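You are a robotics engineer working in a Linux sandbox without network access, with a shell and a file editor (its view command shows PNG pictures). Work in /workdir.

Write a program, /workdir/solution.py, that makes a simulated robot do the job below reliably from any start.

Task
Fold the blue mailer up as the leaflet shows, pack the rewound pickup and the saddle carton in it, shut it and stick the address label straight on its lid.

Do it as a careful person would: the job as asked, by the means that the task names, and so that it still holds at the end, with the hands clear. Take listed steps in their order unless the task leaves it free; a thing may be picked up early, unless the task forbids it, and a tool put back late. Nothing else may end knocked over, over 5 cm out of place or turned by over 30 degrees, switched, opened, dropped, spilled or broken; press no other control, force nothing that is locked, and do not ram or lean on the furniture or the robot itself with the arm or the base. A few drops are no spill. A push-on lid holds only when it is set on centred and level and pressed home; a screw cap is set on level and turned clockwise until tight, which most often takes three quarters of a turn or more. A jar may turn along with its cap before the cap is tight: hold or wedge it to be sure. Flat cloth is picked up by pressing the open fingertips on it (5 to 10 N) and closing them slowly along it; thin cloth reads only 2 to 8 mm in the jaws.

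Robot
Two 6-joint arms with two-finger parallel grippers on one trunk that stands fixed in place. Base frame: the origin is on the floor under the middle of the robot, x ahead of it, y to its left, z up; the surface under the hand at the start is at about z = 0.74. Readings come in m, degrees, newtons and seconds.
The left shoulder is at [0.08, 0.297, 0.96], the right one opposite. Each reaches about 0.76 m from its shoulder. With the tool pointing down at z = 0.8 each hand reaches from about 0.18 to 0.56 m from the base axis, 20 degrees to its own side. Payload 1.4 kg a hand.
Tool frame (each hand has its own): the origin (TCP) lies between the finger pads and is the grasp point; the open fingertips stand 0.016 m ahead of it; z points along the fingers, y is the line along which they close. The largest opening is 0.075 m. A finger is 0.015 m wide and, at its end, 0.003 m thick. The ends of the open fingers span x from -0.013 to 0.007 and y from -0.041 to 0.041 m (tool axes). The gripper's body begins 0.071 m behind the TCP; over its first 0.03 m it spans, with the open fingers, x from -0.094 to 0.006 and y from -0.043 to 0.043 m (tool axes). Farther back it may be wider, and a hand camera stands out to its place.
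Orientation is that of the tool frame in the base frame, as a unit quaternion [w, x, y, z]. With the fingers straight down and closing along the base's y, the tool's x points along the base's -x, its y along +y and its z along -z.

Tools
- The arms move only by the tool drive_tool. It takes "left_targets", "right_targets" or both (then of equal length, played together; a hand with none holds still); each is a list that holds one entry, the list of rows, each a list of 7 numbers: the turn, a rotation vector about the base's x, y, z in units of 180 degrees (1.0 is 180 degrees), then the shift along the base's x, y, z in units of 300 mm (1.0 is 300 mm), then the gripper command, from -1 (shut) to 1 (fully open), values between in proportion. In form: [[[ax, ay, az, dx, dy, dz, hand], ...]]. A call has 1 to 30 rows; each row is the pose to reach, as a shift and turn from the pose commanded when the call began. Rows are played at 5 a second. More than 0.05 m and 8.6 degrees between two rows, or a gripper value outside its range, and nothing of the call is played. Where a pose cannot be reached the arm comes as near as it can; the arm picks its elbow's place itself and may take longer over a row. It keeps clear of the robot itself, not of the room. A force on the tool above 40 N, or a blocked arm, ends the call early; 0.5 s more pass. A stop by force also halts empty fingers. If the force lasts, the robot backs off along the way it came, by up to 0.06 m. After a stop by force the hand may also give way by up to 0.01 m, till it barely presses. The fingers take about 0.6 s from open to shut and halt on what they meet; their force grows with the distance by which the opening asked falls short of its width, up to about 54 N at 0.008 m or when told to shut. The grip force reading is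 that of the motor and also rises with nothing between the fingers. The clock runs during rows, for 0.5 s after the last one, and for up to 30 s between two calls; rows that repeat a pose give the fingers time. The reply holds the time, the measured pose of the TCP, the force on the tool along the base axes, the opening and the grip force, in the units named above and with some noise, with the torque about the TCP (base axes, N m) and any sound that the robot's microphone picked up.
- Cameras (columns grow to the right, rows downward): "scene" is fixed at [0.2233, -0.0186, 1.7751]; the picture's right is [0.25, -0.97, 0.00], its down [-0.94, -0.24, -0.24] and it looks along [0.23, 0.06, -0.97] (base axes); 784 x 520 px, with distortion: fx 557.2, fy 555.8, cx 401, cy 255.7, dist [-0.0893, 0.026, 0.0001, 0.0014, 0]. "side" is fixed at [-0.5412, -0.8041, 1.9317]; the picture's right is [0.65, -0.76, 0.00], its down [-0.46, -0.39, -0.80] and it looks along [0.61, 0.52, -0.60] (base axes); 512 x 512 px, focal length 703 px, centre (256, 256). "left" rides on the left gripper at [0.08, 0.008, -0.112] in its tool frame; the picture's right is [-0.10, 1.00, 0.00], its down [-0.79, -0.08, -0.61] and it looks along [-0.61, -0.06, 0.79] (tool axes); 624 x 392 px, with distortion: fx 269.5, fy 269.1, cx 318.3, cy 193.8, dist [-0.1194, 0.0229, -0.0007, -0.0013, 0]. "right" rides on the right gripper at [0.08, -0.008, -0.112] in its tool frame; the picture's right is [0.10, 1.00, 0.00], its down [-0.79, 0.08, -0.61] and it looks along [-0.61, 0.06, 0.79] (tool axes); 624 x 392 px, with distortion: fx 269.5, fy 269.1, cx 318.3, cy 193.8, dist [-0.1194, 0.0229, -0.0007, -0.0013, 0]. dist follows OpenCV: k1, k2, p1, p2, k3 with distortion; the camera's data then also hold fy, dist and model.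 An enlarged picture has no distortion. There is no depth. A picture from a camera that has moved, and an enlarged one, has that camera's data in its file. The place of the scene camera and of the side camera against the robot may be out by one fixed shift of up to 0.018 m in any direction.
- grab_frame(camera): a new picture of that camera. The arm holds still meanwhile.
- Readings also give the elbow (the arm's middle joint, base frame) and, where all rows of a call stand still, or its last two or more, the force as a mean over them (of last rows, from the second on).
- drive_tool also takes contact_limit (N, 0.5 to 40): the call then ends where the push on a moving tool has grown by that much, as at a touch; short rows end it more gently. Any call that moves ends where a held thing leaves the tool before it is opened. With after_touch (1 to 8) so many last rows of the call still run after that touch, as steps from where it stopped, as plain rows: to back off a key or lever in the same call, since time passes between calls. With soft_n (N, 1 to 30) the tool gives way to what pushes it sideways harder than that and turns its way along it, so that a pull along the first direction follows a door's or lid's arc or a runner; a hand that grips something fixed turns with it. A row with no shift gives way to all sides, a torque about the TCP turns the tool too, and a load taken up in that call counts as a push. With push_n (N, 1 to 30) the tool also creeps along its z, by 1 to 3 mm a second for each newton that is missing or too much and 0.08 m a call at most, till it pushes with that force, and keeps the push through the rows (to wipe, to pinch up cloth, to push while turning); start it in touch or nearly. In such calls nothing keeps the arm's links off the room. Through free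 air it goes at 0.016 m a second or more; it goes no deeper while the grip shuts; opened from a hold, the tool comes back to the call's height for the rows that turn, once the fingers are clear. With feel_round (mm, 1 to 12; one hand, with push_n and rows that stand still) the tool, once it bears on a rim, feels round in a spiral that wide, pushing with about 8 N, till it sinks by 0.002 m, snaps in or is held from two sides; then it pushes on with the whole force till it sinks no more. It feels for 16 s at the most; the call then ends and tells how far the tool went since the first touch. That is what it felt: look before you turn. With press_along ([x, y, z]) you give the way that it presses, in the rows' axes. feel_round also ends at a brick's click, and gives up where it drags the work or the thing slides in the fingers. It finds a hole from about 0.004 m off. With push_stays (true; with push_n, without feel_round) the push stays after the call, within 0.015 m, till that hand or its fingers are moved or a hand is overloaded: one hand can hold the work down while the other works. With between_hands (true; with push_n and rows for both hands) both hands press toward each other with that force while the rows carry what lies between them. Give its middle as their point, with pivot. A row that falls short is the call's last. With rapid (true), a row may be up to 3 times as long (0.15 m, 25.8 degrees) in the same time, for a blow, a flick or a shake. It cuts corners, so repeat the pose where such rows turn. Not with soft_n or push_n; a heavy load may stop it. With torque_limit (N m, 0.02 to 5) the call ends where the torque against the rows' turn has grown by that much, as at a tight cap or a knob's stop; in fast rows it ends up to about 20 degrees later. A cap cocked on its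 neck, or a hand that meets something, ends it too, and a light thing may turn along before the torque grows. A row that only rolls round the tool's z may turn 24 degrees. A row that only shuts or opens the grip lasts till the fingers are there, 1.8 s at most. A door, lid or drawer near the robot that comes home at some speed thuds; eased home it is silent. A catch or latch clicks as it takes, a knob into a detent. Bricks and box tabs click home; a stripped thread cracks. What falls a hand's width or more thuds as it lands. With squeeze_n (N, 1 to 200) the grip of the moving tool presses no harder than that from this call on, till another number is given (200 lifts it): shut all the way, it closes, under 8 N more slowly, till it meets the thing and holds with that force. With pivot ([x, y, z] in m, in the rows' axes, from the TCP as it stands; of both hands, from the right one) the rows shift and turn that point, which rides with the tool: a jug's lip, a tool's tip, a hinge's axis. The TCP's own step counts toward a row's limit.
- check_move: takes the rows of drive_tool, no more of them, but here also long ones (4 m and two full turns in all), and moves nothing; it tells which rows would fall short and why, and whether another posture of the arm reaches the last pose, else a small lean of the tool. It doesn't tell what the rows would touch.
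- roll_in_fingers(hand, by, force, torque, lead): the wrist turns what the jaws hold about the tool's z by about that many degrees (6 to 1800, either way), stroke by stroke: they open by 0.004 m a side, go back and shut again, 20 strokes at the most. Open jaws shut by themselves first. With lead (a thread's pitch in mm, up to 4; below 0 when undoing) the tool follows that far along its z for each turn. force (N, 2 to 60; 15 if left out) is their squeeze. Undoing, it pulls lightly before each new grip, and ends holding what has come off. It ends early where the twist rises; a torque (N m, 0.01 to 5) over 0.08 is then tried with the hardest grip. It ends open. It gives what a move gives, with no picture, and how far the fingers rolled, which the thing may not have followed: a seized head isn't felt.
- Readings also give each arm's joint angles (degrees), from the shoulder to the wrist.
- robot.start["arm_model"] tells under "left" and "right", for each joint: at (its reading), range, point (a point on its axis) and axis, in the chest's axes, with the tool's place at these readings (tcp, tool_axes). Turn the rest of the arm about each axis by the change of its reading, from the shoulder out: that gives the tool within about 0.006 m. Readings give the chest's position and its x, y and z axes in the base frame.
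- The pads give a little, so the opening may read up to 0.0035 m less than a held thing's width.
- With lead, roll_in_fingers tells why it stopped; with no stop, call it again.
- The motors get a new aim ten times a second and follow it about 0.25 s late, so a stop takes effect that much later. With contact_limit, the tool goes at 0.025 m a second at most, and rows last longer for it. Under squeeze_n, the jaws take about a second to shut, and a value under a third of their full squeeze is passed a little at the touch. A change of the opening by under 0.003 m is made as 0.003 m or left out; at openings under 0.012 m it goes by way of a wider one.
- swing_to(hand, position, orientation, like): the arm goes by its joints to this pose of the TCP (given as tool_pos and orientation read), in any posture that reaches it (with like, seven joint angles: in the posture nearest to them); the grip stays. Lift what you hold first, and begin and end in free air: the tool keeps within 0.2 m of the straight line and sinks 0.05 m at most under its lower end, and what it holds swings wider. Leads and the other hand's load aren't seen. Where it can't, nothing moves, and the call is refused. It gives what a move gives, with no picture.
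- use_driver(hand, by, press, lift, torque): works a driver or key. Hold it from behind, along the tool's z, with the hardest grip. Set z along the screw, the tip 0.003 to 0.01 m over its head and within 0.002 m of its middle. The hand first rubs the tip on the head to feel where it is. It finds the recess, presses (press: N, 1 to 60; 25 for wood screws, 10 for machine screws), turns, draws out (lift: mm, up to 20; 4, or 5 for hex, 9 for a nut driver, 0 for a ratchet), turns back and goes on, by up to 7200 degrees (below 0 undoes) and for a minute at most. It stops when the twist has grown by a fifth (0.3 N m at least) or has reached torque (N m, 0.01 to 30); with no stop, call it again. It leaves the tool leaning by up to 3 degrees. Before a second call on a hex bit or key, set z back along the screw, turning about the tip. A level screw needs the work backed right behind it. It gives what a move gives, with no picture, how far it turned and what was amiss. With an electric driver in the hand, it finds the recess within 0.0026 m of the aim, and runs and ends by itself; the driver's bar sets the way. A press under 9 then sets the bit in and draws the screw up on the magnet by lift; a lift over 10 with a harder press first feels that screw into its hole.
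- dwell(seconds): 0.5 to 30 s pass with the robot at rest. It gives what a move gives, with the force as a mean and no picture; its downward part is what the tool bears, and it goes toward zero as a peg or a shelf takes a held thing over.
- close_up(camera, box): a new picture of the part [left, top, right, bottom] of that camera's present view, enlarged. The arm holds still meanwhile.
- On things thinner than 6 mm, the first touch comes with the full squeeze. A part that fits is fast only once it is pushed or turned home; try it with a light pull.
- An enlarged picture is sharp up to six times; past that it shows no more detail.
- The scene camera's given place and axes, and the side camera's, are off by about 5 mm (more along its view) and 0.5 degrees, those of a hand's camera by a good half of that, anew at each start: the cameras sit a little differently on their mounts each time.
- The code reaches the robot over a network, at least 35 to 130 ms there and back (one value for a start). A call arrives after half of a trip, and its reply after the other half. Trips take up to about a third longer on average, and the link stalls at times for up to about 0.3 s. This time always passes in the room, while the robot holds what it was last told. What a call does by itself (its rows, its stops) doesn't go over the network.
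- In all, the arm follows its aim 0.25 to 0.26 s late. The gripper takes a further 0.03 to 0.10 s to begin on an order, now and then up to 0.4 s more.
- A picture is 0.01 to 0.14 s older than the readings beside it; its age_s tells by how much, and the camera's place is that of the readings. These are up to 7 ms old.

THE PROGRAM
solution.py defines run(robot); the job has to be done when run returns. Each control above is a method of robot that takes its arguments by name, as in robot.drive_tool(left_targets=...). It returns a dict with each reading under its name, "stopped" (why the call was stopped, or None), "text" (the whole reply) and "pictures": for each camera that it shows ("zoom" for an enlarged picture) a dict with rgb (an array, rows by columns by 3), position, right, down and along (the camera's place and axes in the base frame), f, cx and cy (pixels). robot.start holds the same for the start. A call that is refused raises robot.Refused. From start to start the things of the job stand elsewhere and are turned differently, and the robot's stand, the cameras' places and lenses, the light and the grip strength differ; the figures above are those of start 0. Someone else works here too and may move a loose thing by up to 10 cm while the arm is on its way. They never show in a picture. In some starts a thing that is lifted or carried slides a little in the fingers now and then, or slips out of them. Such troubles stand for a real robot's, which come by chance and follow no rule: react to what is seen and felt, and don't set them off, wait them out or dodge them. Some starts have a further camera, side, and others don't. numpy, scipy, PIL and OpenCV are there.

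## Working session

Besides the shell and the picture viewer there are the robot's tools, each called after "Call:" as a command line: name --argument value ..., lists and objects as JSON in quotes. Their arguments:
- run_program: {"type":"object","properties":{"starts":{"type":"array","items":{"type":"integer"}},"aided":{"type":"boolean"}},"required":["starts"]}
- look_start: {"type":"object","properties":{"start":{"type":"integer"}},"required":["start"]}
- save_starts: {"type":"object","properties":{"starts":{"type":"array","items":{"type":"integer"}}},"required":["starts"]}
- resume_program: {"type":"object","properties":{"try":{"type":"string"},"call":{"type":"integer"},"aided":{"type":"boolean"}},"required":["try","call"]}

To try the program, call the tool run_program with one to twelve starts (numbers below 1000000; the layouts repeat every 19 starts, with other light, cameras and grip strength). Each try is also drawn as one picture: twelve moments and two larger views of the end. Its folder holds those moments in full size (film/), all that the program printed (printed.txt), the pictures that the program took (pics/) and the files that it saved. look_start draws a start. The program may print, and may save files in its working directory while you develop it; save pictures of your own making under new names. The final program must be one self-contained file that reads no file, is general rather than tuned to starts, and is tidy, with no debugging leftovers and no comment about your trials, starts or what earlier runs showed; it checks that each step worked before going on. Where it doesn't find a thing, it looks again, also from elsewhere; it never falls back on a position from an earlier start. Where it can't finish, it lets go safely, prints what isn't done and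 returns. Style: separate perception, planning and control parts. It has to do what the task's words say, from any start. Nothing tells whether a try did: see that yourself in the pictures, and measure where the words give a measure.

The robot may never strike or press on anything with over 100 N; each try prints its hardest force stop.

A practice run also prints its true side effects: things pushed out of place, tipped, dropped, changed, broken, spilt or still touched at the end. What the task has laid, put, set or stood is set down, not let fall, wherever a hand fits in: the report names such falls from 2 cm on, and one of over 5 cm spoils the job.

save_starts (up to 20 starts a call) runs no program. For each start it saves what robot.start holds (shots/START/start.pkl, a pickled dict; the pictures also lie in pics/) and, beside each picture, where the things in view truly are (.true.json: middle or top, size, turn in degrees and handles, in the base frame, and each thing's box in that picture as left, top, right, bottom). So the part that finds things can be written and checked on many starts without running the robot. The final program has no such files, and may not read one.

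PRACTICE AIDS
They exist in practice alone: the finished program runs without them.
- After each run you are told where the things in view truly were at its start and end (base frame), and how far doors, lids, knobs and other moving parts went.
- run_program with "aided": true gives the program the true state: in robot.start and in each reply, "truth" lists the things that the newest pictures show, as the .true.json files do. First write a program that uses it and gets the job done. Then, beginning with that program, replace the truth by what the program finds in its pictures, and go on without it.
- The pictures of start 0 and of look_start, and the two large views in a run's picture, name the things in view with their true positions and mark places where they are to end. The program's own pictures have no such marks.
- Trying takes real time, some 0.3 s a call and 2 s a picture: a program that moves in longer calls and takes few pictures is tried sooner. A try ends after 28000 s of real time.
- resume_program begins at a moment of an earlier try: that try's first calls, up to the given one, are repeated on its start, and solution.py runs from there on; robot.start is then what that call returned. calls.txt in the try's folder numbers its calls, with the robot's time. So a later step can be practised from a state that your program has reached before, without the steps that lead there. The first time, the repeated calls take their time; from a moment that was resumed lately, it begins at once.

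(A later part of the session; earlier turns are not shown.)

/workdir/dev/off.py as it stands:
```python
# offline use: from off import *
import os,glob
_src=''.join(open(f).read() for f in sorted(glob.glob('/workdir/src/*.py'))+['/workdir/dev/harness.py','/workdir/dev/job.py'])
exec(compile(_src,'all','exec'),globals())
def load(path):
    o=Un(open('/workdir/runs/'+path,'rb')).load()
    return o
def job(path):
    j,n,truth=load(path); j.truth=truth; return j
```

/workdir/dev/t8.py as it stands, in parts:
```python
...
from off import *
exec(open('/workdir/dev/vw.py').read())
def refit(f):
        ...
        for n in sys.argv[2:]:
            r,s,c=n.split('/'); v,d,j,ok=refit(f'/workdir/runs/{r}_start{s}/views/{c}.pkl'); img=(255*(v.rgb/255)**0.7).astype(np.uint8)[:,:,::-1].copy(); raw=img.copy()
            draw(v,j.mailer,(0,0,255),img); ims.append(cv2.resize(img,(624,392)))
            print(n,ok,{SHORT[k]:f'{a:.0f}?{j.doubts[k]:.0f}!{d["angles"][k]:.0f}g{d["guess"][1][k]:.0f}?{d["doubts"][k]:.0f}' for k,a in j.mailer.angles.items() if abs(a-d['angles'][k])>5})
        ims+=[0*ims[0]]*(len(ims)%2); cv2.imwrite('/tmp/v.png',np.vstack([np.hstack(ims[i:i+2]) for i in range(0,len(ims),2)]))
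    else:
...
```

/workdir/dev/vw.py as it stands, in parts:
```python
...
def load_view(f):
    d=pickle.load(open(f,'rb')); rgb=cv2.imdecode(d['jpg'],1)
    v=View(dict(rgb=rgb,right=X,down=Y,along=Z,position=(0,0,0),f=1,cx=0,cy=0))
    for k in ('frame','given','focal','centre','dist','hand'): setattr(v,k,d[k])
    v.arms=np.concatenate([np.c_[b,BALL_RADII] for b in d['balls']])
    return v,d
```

```bash
cd /workdir && cat src/57_places.py; cat dev/vw.py; ls runs/089_start1 runs/089_start1/views runs/087_start7/views runs/086_start7/views; grep -n "" runs/089_start1/log1.txt | cut -c1-170 | tail -40
```

```text
# ======================================================================================
# Planning: which way to do a step, and where the mailer has to lie for it
# ======================================================================================

FAR_ENOUGH = 330.0


class Way:
    """One way to do a step: the hand, what speaks against it, and how its strokes follow from the mailer.

    The strokes are three lists of stops: to take up the card, to bend it, and to leave it. Meanwhile the other hand presses
    the card down at one of the spots, or takes one of the holds. A way that lifts a panel needs it a little off the table."""

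    def __init__(self, hand, cost, maker, *details, spots=(), holds=(), lifts=None, pushes=False):
        self.hand, self.cost, self.maker, self.details = hand, cost, maker, details
        self.spots, self.holds, self.lifts, self.pushes = spots, holds, lifts, pushes

    def strokes(self, mailer):
        return self.maker(mailer, *self.details)


def best_way(arms, room, mailer, ways, others=None, helped=False):
    """The cheapest way that works, alone or with the other hand's help: (cost, way, its strokes with their poses chosen)."""
    rated = []
    for way in sorted(ways, key=lambda way: way.cost):
        if way.cost < min([np.inf] + [entry[0] for entry in rated]) + 3 * helped:
            strokes = way.strokes(mailer)
            rated.append((way.cost + plan_stroke(arms[way.hand], room, sum(strokes, []), others), way, strokes))
    best = (np.inf, None, None)
    for cost, way, strokes in sorted(rated, key=lambda entry: entry[0])[:6]:
        if cost < best[0] - 1.5 * helped:
            cost += best_help(arms, room, way, sum(strokes, []))[0] if helped else 0
            best = (cost, way, strokes) if cost < best[0] else best
    return best


def swept(arm, stops):
    """The arm's spheres at some stops, also where it aims at those with a firm push."""
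    postures = [(arm.solve(stop.pose)[0], stop) for stop in stops]
    postures += [(arm.aim(q, stop.force), stop) for q, stop in postures if np.linalg.norm(stop.force) > FIRM]
    return arm.balls(np.array([q for q, _ in postures]), np.array([stop.opening for _, stop in postures]))


def grips(stops):
    """Whether these stops end with the fingers shut on the card."""
    return stops[-1].opening == 0 < stops[0].opening


def in_place(stops):
    """Those of a way's stops that the other hand helps with: of a way that slides the mailer, just taking hold."""
    if np.allclose(stops[0].mailer.frame, stops[-1].mailer.frame):
        return stops
    return stops[:1 + [stop.opening for stop in stops].index(0)]


def best_help(arms, room, way, stops):
    """What the other hand does best during a way's stops, a pinning stop or a way to hold, and what that adds to their cost."""
    stops = in_place(stops)
    arm, other, mailer = arms[way.hand], arms[OTHER[way.hand]], stops[0].mailer
    free, path, states = plan_stroke(arm, room, stops), swept(arm, stops), [stop.mailer for stop in stops[2::2]]
    best = (np.inf if way.spots or way.holds else 0, None)

    def weigh(help_, cost, held):
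        return (cost + plan_stroke(arm, room, stops, swept(other, [held])) - free if cost < best[0] and free < np.inf else np.inf), help_

    for aside in (0, 15, 28, 40) if way.spots else ():
        pin = pin_stop(mailer, way.spots, SIDE[other.name] * aside)
        if best[0] > aside / 20:
            best = min(best, weigh(pin, plan_pin(other, room, pin, states, None if aside else path) + aside ** 2 / 1200, pin), key=lambda entry: entry[0])
    for hold in way.holds:
        if best[0] > hold.cost:
            take, there, back = hold.strokes(mailer)
            best = min(best, weigh(hold, hold.cost + plan_stroke(other, room, take + there + back), (take + there)[-1]), key=lambda entry: entry[0])
    return best


HAND_OUTLINE = np.array([(x, y, -104) for x in (-81, -7) for y in (-30, 30)] + [(87, 0, -138), (-44, 0, -140), (-44, 0, -181)])
CARD_MARKS = [(name, point) for name, point, _, _ in outline_marks(14)]


def card_points(mailer):
    """Points along the edges of all panels, in the mailer's own frame."""
    frames = mailer.moved(np.eye(4)).panel_frames()
    return np.array([apply(frames[name], point) for name, point in CARD_MARKS])


def clear_places(room, mailer):
    """Poses on the table to which the mailer can slide without touching anything, its own first."""
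    places = np.array([flat_pose(x, y, yaw, TABLE) for x in range(260, 441, 20) for y in range(-180, 181, 20)
                       for yaw in range(-130, -49, 10)])
    needed = np.array([(x, y, 0, 1) for x in (-135, 135) for y in (-100, 100)]).T
    corners = places @ needed
    places = places[(corners[:, 0].min(1) > room.near_edge - 25) & (corners[:, 1].max(1) < room.left_edge - 10)]
    points = card_points(mailer)
    blocks = [*room.blocks.values(), PLATFORM]

    def gap(frames):
        moved = (points @ np.swapaxes(frames[:, :3, :3], 1, 2) + frames[:, None, :3, 3]).reshape(-1, 3).astype(np.float32)
        return np.array([block.distances(moved).reshape(len(frames), -1).min(1) for block in blocks]).T

    now = gap(mailer.frame[None])
    for share in (1, 0.75, 0.5, 0.25):
        if len(places):
            least = 14 if share == 1 else np.minimum(now, 10) - 1
            places = places[(gap(np.array([blend(mailer.frame, place, share) for place in places])) > least).all(1)]
    return np.concatenate([mailer.frame[None], places])


def joint_costs(arm, stops, places):
    """For each place of the mailer, a first guess at a stroke's cost from the joints' limits and the platform."""
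    costs, shifts = np.zeros(len(places)), places @ inverse(stops[0].mailer.frame)
    stops = [stop for stop in stops if not stop.apart]
    for stop in stops[:1] + stops[:0:-3]:
        left = np.flatnonzero(np.isfinite(costs))
        poses = shifts[left, None] @ stop.poses[np.argsort(stop.cost)[:60]]
        outline = (poses[..., None, :3, 3] + HAND_OUTLINE @ np.swapaxes(poses[..., :3, :3], -1, -2)).reshape(-1, 3)
        clear = PLATFORM.distances(outline).reshape(*poses.shape[:2], len(HAND_OUTLINE)).min(-1) > 26
        slack = np.where(clear, arm.solve(poses)[1], 0).max(1)
        costs[left] = np.maximum(costs[left], np.where(slack < 5, np.inf, np.maximum(20 - slack, 0) ** 2 / 100))
    return costs


def find_place(arms, room, mailer, needs):
    """Where to slide the mailer so that each need is met by one of its (way, stops): (cost, pose, ways)."""
    places = clear_places(room, mailer)
    apart = np.linalg.norm(places[:, None, :2, 3] - places[:, :2, 3], axis=-1) + 150 * np.linalg.norm(places[:, None, :2, 0] - places[:, :2, 0], axis=-1)
    travel = apart[0] / 200 + 0.5 * (apart[0] > 0)
    guesses = [np.array([way.cost + joint_costs(arms[way.hand], stops, places) for way, stops in need]) for need in needs]
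    best, found = (np.inf, None, None), 0
    for _ in range(150):
        totals = travel + sum(guess.min(0) for guess in guesses)
        k = totals.argmin()
        if totals[k] >= best[0] or found > 5:
            break
        cost, ways = travel[k], []
        for need, guess in zip(needs, guesses):
            i = guess[:, k].argmin()
            way, stops = need[i]
            ways.append(way)
            stops = [stop.at(places[k]) for stop in stops]
            cost += way.cost + plan_stroke(arms[way.hand], room, stops)
            cost += best_help(arms, room, way, stops)[0] / 2 if cost < best[0] else 0
            if not np.isfinite(cost):
                guess[i] += 0.1 + 0.5 * (apart[k] < 45)
                guess[:, apart[k] < 45] += 0.05
                guess[i, k] = np.inf
                break
        else:
            best, found, travel[k] = min(best, (cost, places[k], ways), key=lambda x: x[0]), found + 1, np.inf
    return best


def carried(way, goal):
    """A way of gripping the card, with the mailer slid to another place before it is let go."""
    def strokes(mailer):
        take, there, back = way.strokes(mailer)
        return take, there + carry((take + there)[-1], goal), [stop.at(goal) for stop in back]
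    return Way(way.hand, way.cost, strokes, spots=way.spots, lifts=way.lifts)


def place_for(arms, room, mailer, steps):
    """Where the mailer lies best for the first of some steps, and for as many of the next as may be."""
    needs, state = [], mailer
    for step in steps:
        needs.append([(way, sum(way.strokes(state), [])) for way in step(state)])
        state = needs[-1][0][1][-1].mailer
    found = [find_place(arms, room, mailer, needs[:count]) for count in range(1, len(needs) + 1)]
    return min(enumerate(found), key=lambda entry: entry[1][0] - 4.5 * entry[0])[1][1]


def distance_from_work(mailer, frame):
    """How far a thing lies from where the blank is now, and from where it and the hands will be."""
    at = frame[:3, 3]
    return min(2.2 * mailer.distances(at[None])[0] + 100, *(np.linalg.norm((at - middle)[:2]) for middle in (mailer.point(0, 0), (350, 0, 0))))


def parking_places(arm, room, mailer, name):
    """Free places on the table for a thing within an arm's reach, as (pose, cost), the farthest from the work first."""
    outline = box_corners(np.add(SIZES[name], (0, 24, 0)) * (1, 1, 0), (0, 0, 8))
    outline = np.concatenate([outline * (share, 1, 1) for share in (1, 0.5, 0)])
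    places, others = [], [mailer] + [block for other, block in room.blocks.items() if other != name]
    for x, y, yaw in itertools.product(range(220, 601, 20), room.left_edge - np.arange(40, 170, 15), (0, 45, 90, 135)):
        frame = flat_pose(x, y, yaw, TABLE)
        points = apply(frame, outline)
        on_table = points[:, 1].max() < room.left_edge - 8 and points[:, 0].min() > room.near_edge + 15
        in_reach = arm.solve(natural_pose(arm, frame[:3, 3], 12))[1] > 9
        if on_table and in_reach and all(thing.distances(points).min() > 18 for thing in others):
            places.append((frame, max(FAR_ENOUGH - distance_from_work(mailer, frame), 0) / 12 + abs(x - 480) / 150))
    return sorted(places, key=lambda place: place[1])
import glob
def load_view(f):
    d=pickle.load(open(f,'rb')); rgb=cv2.imdecode(d['jpg'],1)
    v=View(dict(rgb=rgb,right=X,down=Y,along=Z,position=(0,0,0),f=1,cx=0,cy=0))
    for k in ('frame','given','focal','centre','dist','hand'): setattr(v,k,d[k])
    v.arms=np.concatenate([np.c_[b,BALL_RADII] for b in d['balls']])
    return v,d
runs/086_start7/views:
299.pkl
303.pkl
334.pkl
339.pkl
343.pkl
366.pkl
370.pkl
374.pkl
395.pkl
399.pkl
414.pkl
416.pkl
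420.pkl
422.pkl
426.pkl
428.pkl
432.pkl
434.pkl
438.pkl

runs/087_start7/views:
299.pkl
303.pkl
332.pkl
337.pkl
341.pkl
364.pkl
368.pkl
372.pkl
393.pkl
397.pkl
414.pkl
418.pkl

runs/089_start1:
calls.txt
ck_358.pkl
ck_388.pkl
ck_418.pkl
ck_445.pkl
ck_452.pkl
ck_458.pkl
ck_464.pkl
ck_490.pkl
ck_fail.pkl
ck_fold_flaps.pkl
ck_label.pkl
film
film.png
log.txt
log0.txt
log1.txt
pics
printed.txt
solution.py
views

runs/089_start1/views:
324.pkl
329.pkl
358.pkl
361.pkl
365.pkl
388.pkl
393.pkl
397.pkl
418.pkl
422.pkl
427.pkl
429.pkl
445.pkl
448.pkl
452.pkl
454.pkl
458.pkl
460.pkl
464.pkl
472.pkl
473.pkl
476.pkl
477.pkl
483.pkl
490.pkl
494.pkl
496.pkl
502.pkl
504.pkl
510.pkl
512.pkl
518.pkl
520.pkl
526.pkl
20:[438] push 1.9N l[-1,-34,68] e[-1,-1,-1] F[-2,-2,2] o40.5 M[0,-1]y0t0 lid=76/76
21:[439] push 1.6N l[0,-40,72] e[1,3,0] F[-2,-2,1] o51.7 M[0,-2]y0t0 lid=76/78
22:[440] push 1.8N l[1,-44,70] e[1,7,2] F[-1,0,2] o60.7 M[0,-2]y0t0 lid=80/84
23:[441] push 7.6N l[0,-45,58] e[1,8,5] F[-2,-1,10] o60.6 M[0,-2]y0t0 lid=91/96
24:[442] push 8.5N l[-1,-43,58] e[0,10,5] F[2,1,10] o60.6 M[0,-2]y0t0 lid=91/96
25:[444] 2/2 l[-3,-54,80] e[-2,0,-5] F[-1,0,-1] o60.7 M[0,-2]y0t0 
26:[445] seen l d[2,-4,0]y0 lid=92
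27:CK 445 445
28:WAY left press_stroke[0,90] (405,30,-89) 0@-180c-90
29:[448] seen l d[-3,-1,2]y-0 lid=84!92
30:[449] 1/1 l[2,-31,118] e[2,-1,-3] F[2,2,0] o0.0 M[1,1]y-0t0 lid=92/91
31:[450] 5/5 l[-2,-32,65] e[-2,-2,-4] F[2,4,-1] o0.0 M[1,1]y-0t0 
32:[451] 1/1 l[-2,-31,117] e[-2,-1,-4] F[-1,-1,-1] o0.0 M[1,1]y-0t0 
33:[452] seen l d[-1,0,0]y0 lid=84!92
34:CK 452 452
35:WAY left press_stroke[0,90] (403,34,-89) 0@-180c-90
36:[454] seen l d[0,0,0]y0 lid=84!92
37:[455] 1/1 l[-1,-31,117] e[-1,-1,-3] F[0,0,-1] o0.0 M[1,0]y-0t0 lid=92/91
38:[456] 5/5 l[-2,-32,63] e[-2,-2,-7] F[1,0,-1] o0.0 M[1,0]y-0t0 
39:[457] 1/1 l[-1,-31,115] e[-1,-1,-5] F[-1,0,0] o0.0 M[1,0]y-0t0 
40:[458] seen l d[0,-1,0]y-0 lid=84!91
41:CK 458 458
42:WAY left press_stroke[0,90] (403,34,-89) 0@-180c-90
43:[460] seen l d[0,0,0]y0 lid=84!91
44:[461] 1/1 l[-1,-30,117] e[-1,0,-3] F[0,-1,0] o0.0 M[0,0]y-0t0 lid=91/91
45:[462] 5/5 l[-2,-31,64] e[-2,-1,-6] F[0,0,-2] o0.0 M[0,0]y-0t0 
46:[463] 1/1 l[-1,-31,117] e[-1,-1,-4] F[0,0,-1] o0.0 M[0,0]y-0t0 
47:[464] seen l d[0,-1,0]y-0 lid=84!91
48:CK 464 464
49:  File "solution.py", line 2769, in do
50:    print('=====',name); getattr(j,name)(); checkpoint(j,j.rig,name); marks.append(f'{name}:{j.rig.robot.n}')
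51:                         ~~~~~~~~~~~~~~~^^
52:  File "solution.py", line 2545, in shut_lid
53:    self.achieve("shut the lid", self.is_shut, step)
54:    ~~~~~~~~~~~~^^^^^^^^^^^^^^^^^^^^^^^^^^^^^^^^^^^^
55:  File "solution.py", line 2368, in achieve
56:    raise Trouble(f"could not {aim}")
57:<run_path>.Trouble: could not shut the lid
58:
59:CK fail 464
```

```bash
cd /workdir && cat > dev/t9.py <<'EOF'
import sys; sys.path.insert(0,'/workdir/dev')
from off import *
exec(open('/workdir/dev/vw.py').read())
ims=[]
for n in sys.argv[1:]:
    r,s,c=n.split('/'); v,d=load_view(f'/workdir/runs/{r}_start{s}/views/{c}.pkl'); img=(255*(v.rgb/255)**0.7).astype(np.uint8)[:,:,::-1].copy()
    img=cv2.resize(img,(624,392)); cv2.putText(img,f"{n} lid {d['angles']['lid']:.0f}",(5,20),0,0.6,(0,0,255),2); ims.append(img)
ims+=[0*ims[0]]*(len(ims)%2); cv2.imwrite('/tmp/v.png',np.vstack([np.hstack(ims[i:i+2]) for i in range(0,len(ims),2)]))
EOF
python3 dev/t9.py 089/1/445 089/1/448 086/7/414 086/7/416 087/7/418 086/7/438; cat runs/089_start1/log.txt | cut -c1-200 | head -70
```

```text
===== label
cost 3.3
[468] spot feeder right True [ 495.2 -288.7] -87 d [-5.  -4.4] true [497, -276, 777] -86 t0
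[469] 4/4 r[326,26,87] e[0,1,4] F[-1,-3,2] o0.1 M[0,0]y0t0 lid=91/84
[470] 4/4 r[325,47,169] e[0,-1,-3] F[0,0,-1] o0.1 M[0,0]y0t0 lid=91/84
[472] seen r d[-1,1,-1]y0 lid=92
[473] UNSEEN s d[0,0,0]y-0 lid=92
label amiss (array([55.1, 46.8]), 27) exp [ 22.   19.8 124.4] (array([ 19.6,  17.3, 126. ]), 0, 57)
WAY right stick_stroke[(54,20,-1)] (403,34,-89) 41@-85c-15
[474] 7/7 r[-61,-48,79] e[0,1,3] F[-1,1,0] o0.1 M[0,0]y0t0 
[476] UNSEEN l d[0,0,0]y-0 lid=92
[477] seen s d[1,0,0]y0 lid=92
[478] pin 36@-170c-29  l[13,21,57] e[-7,-4,-7] F[-2,-3,21] o0.0 M[0,0]y-0t0 
WAY left press_stroke[15,90] (403,34,-89) 15@-90c-90
[483] seen l d[1,0,2]y-0 lid=86!92
[484] 1/1 l[23,35,123] e[1,0,1] F[-2,-1,0] o0.0 M[-1,0]y-0t0 lid=92/91
[488] 60/60 l[21,-34,68] e[-1,-1,-3] F[3,5,-2] o38.1 M[-1,0]y-0t0 
[489] 1/1 l[21,-34,117] e[-1,-1,-5] F[-1,0,-2] o38.1 M[-1,0]y-0t0 
[490] seen l d[0,2,-2]y0 lid=68!92
CK 490 490
CK label 490
===== finish
[494] seen s d[-1,-2,0]y0 lid=62
cost 0.5
WAY left shut_stroke[1,0,-1] (403,34,-89) 31@-90c180 34@-90c-180 22@-90c-180 0@-180c180
[496] seen l d[0,3,0]y-0 lid=68!92
[497] 5/5 l[-6,-46,65] e[-6,-11,-11] F[-1,-1,0] o36.2 M[0,-2]y-0t0 lid=92/68
[498] 5/5 l[0,-98,103] e[0,1,-2] F[1,0,1] o42.1 M[0,-2]y-0t0 lid=92/68
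Trying again to shut the lid: the fingers missed the card.
[502] seen s d[0,-3,0]y0 lid=62
cost 0.5
WAY left shut_stroke[1,0,-1] (403,34,-89) 31@-90c180 34@-90c180 22@-90c180 0@-180c180
[504] seen l d[0,4,0]y-0 lid=68!92
[505] 5/5 l[-6,-45,65] e[-6,-10,-12] F[-1,-2,0] o37.0 M[0,-1]y0t0 lid=92/68
[506] 5/5 l[1,-98,104] e[1,1,-1] F[1,1,0] o43.0 M[0,-1]y0t0 lid=92/68
Trying again to shut the lid: the fingers missed the card.
[510] seen s d[0,-4,0]y0 lid=62
cost 0.5
WAY left shut_stroke[1,0,-1] (403,34,-89) 31@-90c-180 34@-90c-180 22@-90c-180 0@-180c-180
[512] seen l d[-1,3,0]y-0 lid=68!92
[513] 5/5 l[-6,-46,65] e[-6,-11,-11] F[-1,-1,1] o37.0 M[0,-1]y0t0 lid=92/68
[514] 5/5 l[2,-99,103] e[2,1,-2] F[0,1,0] o43.0 M[0,-1]y0t0 lid=92/68
Trying again to shut the lid: the fingers missed the card.
[518] seen s d[1,-3,0]y0 lid=62
cost 0.5
WAY right shut_stroke[1,0,1] (403,34,-89) 31@-90c0 34@-90c0 22@-90c0 0@-180c0
[520] seen r d[7,0,1]y0 OFF[-7,1]y-1 lid=61!92
[521] 5/5 r[6,-42,72] e[6,-11,-13] F[2,-1,0] o38.5 M[-7,1]y-1t0 lid=92/61
[522] 5/5 r[0,-91,119] e[0,1,-3] F[4,-1,-1] o41.5 M[-7,1]y-1t0 lid=92/61
Trying again to shut the lid: the fingers missed the card.
[526] seen s d[-7,0,-1]y-0 lid=62
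  File "solution.py", line 2601, in finish
    self.shut_lid()
    ~~~~~~~~~~~~~^^
  File "solution.py", line 2545, in shut_lid
    self.achieve("shut the lid", self.is_shut, step)
    ~~~~~~~~~~~~^^^^^^^^^^^^^^^^^^^^^^^^^^^^^^^^^^^^
  File "solution.py", line 2368, in achieve
    raise Trouble(f"could not {aim}")
<run_path>.Trouble: could not shut the lid

CK fail 526
```

View /tmp/v.png

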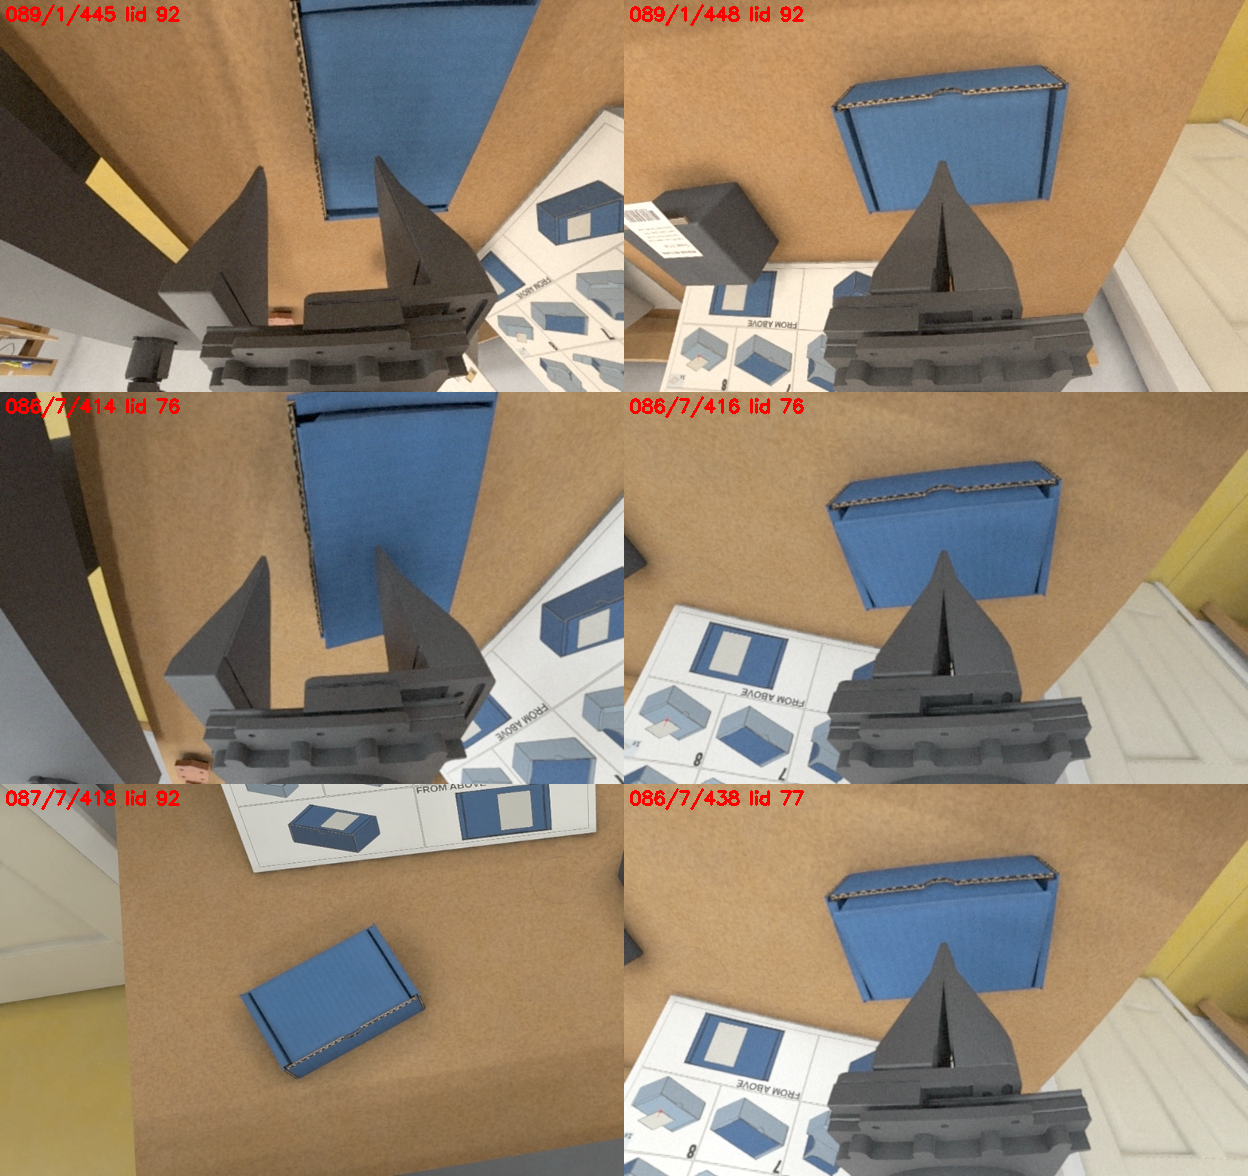

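```bash
cd /workdir && python3 dev/t9.py 089/1/472 089/1/473 089/1/476 089/1/477 089/1/490 089/1/494; grep -il click runs/087_start7/log*.txt runs/089_start1/log*.txt; ls runs/089_start1/pics | tail -22
```

```text
556_scene.json
556_scene.png
557_zoom.json
557_zoom.png
559_left.json
559_left.png
564_scene.json
564_scene.png
565_zoom.json
565_zoom.png
567_left.json
567_left.png
572_scene.json
572_scene.png
573_zoom.json
573_zoom.png
575_right.json
575_right.png
580_scene.json
580_scene.png
581_zoom.json
581_zoom.png
```

View /tmp/v.png

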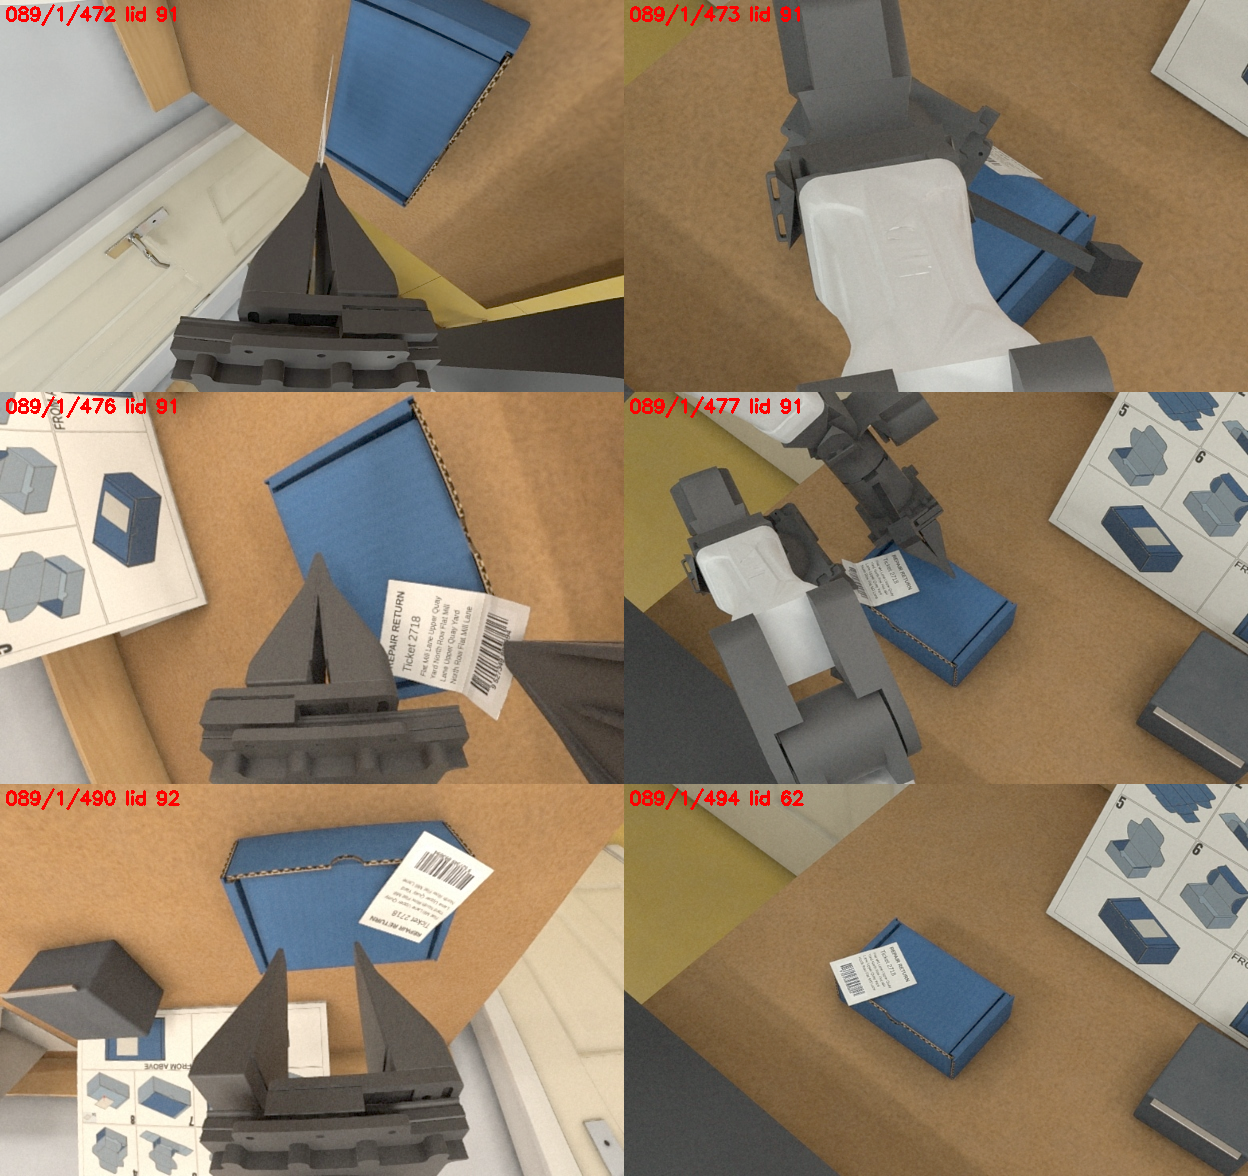

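```bash
cd /workdir && head -20 runs/089_start1/log1.txt | cut -c1-200; tail -12 runs/089_start1/log0.txt | cut -c1-200; grep -h -A22 "shut_stroke" runs/087_start7/log*.txt | cut -c1-200 | head -30; sed -n 1,60p src/30_arm.py; python3 dev/t9.py 089/1/418 089/1/422 089/1/429 087/7/397
```

```text
===== shut_lid
cost 1.8
WAY left shut_stroke[1,15,-1] (404,33,-89) 15@-180c180 26@-126c174 39@-115c171 15@-180c180
[422] seen l d[-1,4,2]y0 
[423] 5/5 l[1,45,157] e[1,13,21] F[-1,-2,9] o38.5 M[0,-2]y-0t6 
[424] 5/5 l[0,34,205] e[0,-1,1] F[-2,-2,-1] o41.5 M[0,-2]y-0t0 
Trying again to shut the lid: the fingers missed the card.
[427] seen s d[-1,-6,1]y-0 
cost 1.8
WAY left shut_stroke[1,15,-1] (403,34,-89) 15@180c-180 26@-126c174 39@-115c171 15@180c-180
[429] seen l d[2,5,-1]y-0 
[430] 5/5 l[-1,28,135] e[-1,-4,-1] F[-2,-2,3] o38.7 M[-1,-2]y0t0 lid=7/0
[431] push 4.0N l[-2,13,125] e[-1,-2,-5] F[2,4,3] o36.2 M[-1,-2]y0t0 lid=12/14
[432] push 4.0N l[-2,-1,117] e[-2,-2,-1] F[2,3,5] o35.8 M[-1,-2]y0t0 lid=24/28
[433] push 3.2N l[-2,-12,106] e[-1,0,2] F[2,1,4] o35.8 M[-1,-2]y0t0 lid=36/42
  !![434] stopped in row 3 (left hand): the held thing left the tool; the commanded pose is now the measured one ['stopped in row 3 (left hand): the held thing left the tool; the commanded pose is now
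[435] push 2.5N l[-1,-22,92] e[-1,-2,2] F[-3,-2,6] o33.9 M[-1,-2]y0t0 lid=52/56
[436] push 2.6N l[-2,-30,74] e[-1,-5,-2] F[2,0,4] o33.9 M[0,-2]y0t0 lid=70/68
[437] push 2.2N l[-1,-32,65] e[-1,-4,-1] F[0,0,5] o33.9 M[0,-1]y0t0 lid=77/76
[438] push 1.9N l[-1,-34,68] e[-1,-1,-1] F[-2,-2,2] o40.5 M[0,-1]y0t0 lid=76/76
WAY left edge_hold_stroke['front',89,(-30,-93),42,0,1,12] (404,33,-90) 1@-90c180
[393] seen l d[-1,3,2]y2 
[394] 4/4 l[-30,-53,44] e[0,-1,1] F[2,2,2] o2.5 M[1,0]y-1t0 
[395] 1/1 l[-29,-54,43] e[1,-2,0] F[1,2,13] o2.5 M[1,0]y-1t0 
WAY right wing_stroke['right'] (407,34,-89) 36@10c-129 36@-10c-130 48@-15c-126 48@-15c-126
[397] seen r d[-1,-3,-1]y0 
[398] 2/2 r[109,56,101] e[0,0,-4] F[-1,4,0] o0.0 M[0,1]y-0t0 
[414] push 3.0N H[1,-2,0]r[0,0,0]o2.5 r[44,37,104] e[2,6,-2] F[1,-1,1] o0.0 M[0,1]y-0t0 rw=152/155 lid=-5/-5
[417] 4/4 r[91,14,102] e[-1,0,-2] F[-1,0,-2] o0.0 M[0,1]y-0t0 rw=89/88
[418] seen r d[2,0,-3]y-1 rw=89
CK 418 418
CK fold_flaps 418
# ======================================================================================
# Model of the arms
# ======================================================================================

FINGER_TIP = 16.0
FULL_OPENING = 75.0
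SHOULDER_OUT, UPPER_ARM, FOREARM, WRIST, HAND_LENGTH, HAND_OFFSET = 20.0, 264.0, 252.24, 74.0, 166.3, 44.0
FOREARM_BEND = np.radians(13.76)
REAL_JOINTS = [0, 1, 3, 4, 5, 6]
JOINT_STIFFNESS = np.array([78e3, 78e3, 78e3, 11e3, 11e3, 11e3])
DOWN = np.diag([-1.0, 1.0, -1.0])
TIP_IN_TOOL = pose((0, 0, FINGER_TIP))
PLATFORM = Block(pose((0, 0, 820)), (306, 900, 66))
MOST_ELBOW = np.radians(156)
MOST_LEAD = 125.0


def spin(axis, angles):
    """Rotation matrices about the x, y or z axis (0, 1 or 2) for an array of angles in radians."""
    i, j = (axis + 1) % 3, (axis + 2) % 3
    matrix = np.zeros(np.shape(angles) + (3, 3))
    matrix[..., axis, axis] = 1
    matrix[..., i, i] = matrix[..., j, j] = np.cos(angles)
    matrix[..., j, i], matrix[..., i, j] = np.sin(angles), -np.sin(angles)
    return matrix


def finger_balls():
    """Spheres (x, y, z, radius) that fill both shut fingers, in the frame between the fingertips."""
    balls = []
    for back, thick, heel in ((1.5, 3, -5.5), (6, 3.6, -9), (12, 4.2, -14), (19, 5, -20), (27, 6.5, -27),
                              (36, 11, -33), (47, 15, -42), (60, 20, -56), (74, 22, -82)):
        for x in np.linspace(heel, 7 - thick / 2, max(2, int((7 - heel) / max(thick, 7)) + 1)):
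            balls += [(x, s * (0.045 * back + thick / 2), -back, thick / 2) for s in (-1, 1)]
    return balls


FINGER_BALLS = finger_balls()
NO_LOAD = np.tile((-44.0, 0, -135), (4, 1))
HAND_BALLS = np.array(FINGER_BALLS
                      + [(x, y, -104, 15) for x in np.linspace(-81, -7, 4) for y in np.linspace(-30, 30, 4)]
                      + [(-44, 0, -z, 32) for z in (135, 160, 181)] + [(-84, 0, -130, 14)]
                      + [(x, 0, -139, 8) for x in (0, 20, 40, 60)] + [(87, 0, -138, 22)] + [(*at, 13) for at in NO_LOAD])
SPREAD = np.sign(HAND_BALLS[:, 1]) * (np.arange(len(HAND_BALLS)) < len(FINGER_BALLS)) / 2
LINKS = ((40, 5), (38, 7), (34, 3), (39, 2), (30, 2))
BALL_RADII = np.concatenate([HAND_BALLS[:, 3]] + [np.full(count, radius) for radius, count in LINKS]).astype(np.float32)
BALL_BACK = np.r_[-HAND_BALLS[:, 2], np.full(len(BALL_RADII) - len(HAND_BALLS), 200)].astype(np.float32)


class Arm:
    """Kinematics of one arm. Poses are those of the point between the fingertips."""

    def __init__(self, name, model, chest):
        self.name = name
        self.mirror = -SIDE[name]
        points = 1000 * (np.array(model["point"]) + chest)
        self.root = np.array([points[0, 0], points[0, 1], points[1, 2]])
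        self.limits = np.radians(np.array(model["range"])[REAL_JOINTS])
        self.limits[2, 1] = min(self.limits[2, 1], MOST_ELBOW)
        self.zero_error = np.zeros(6)
```

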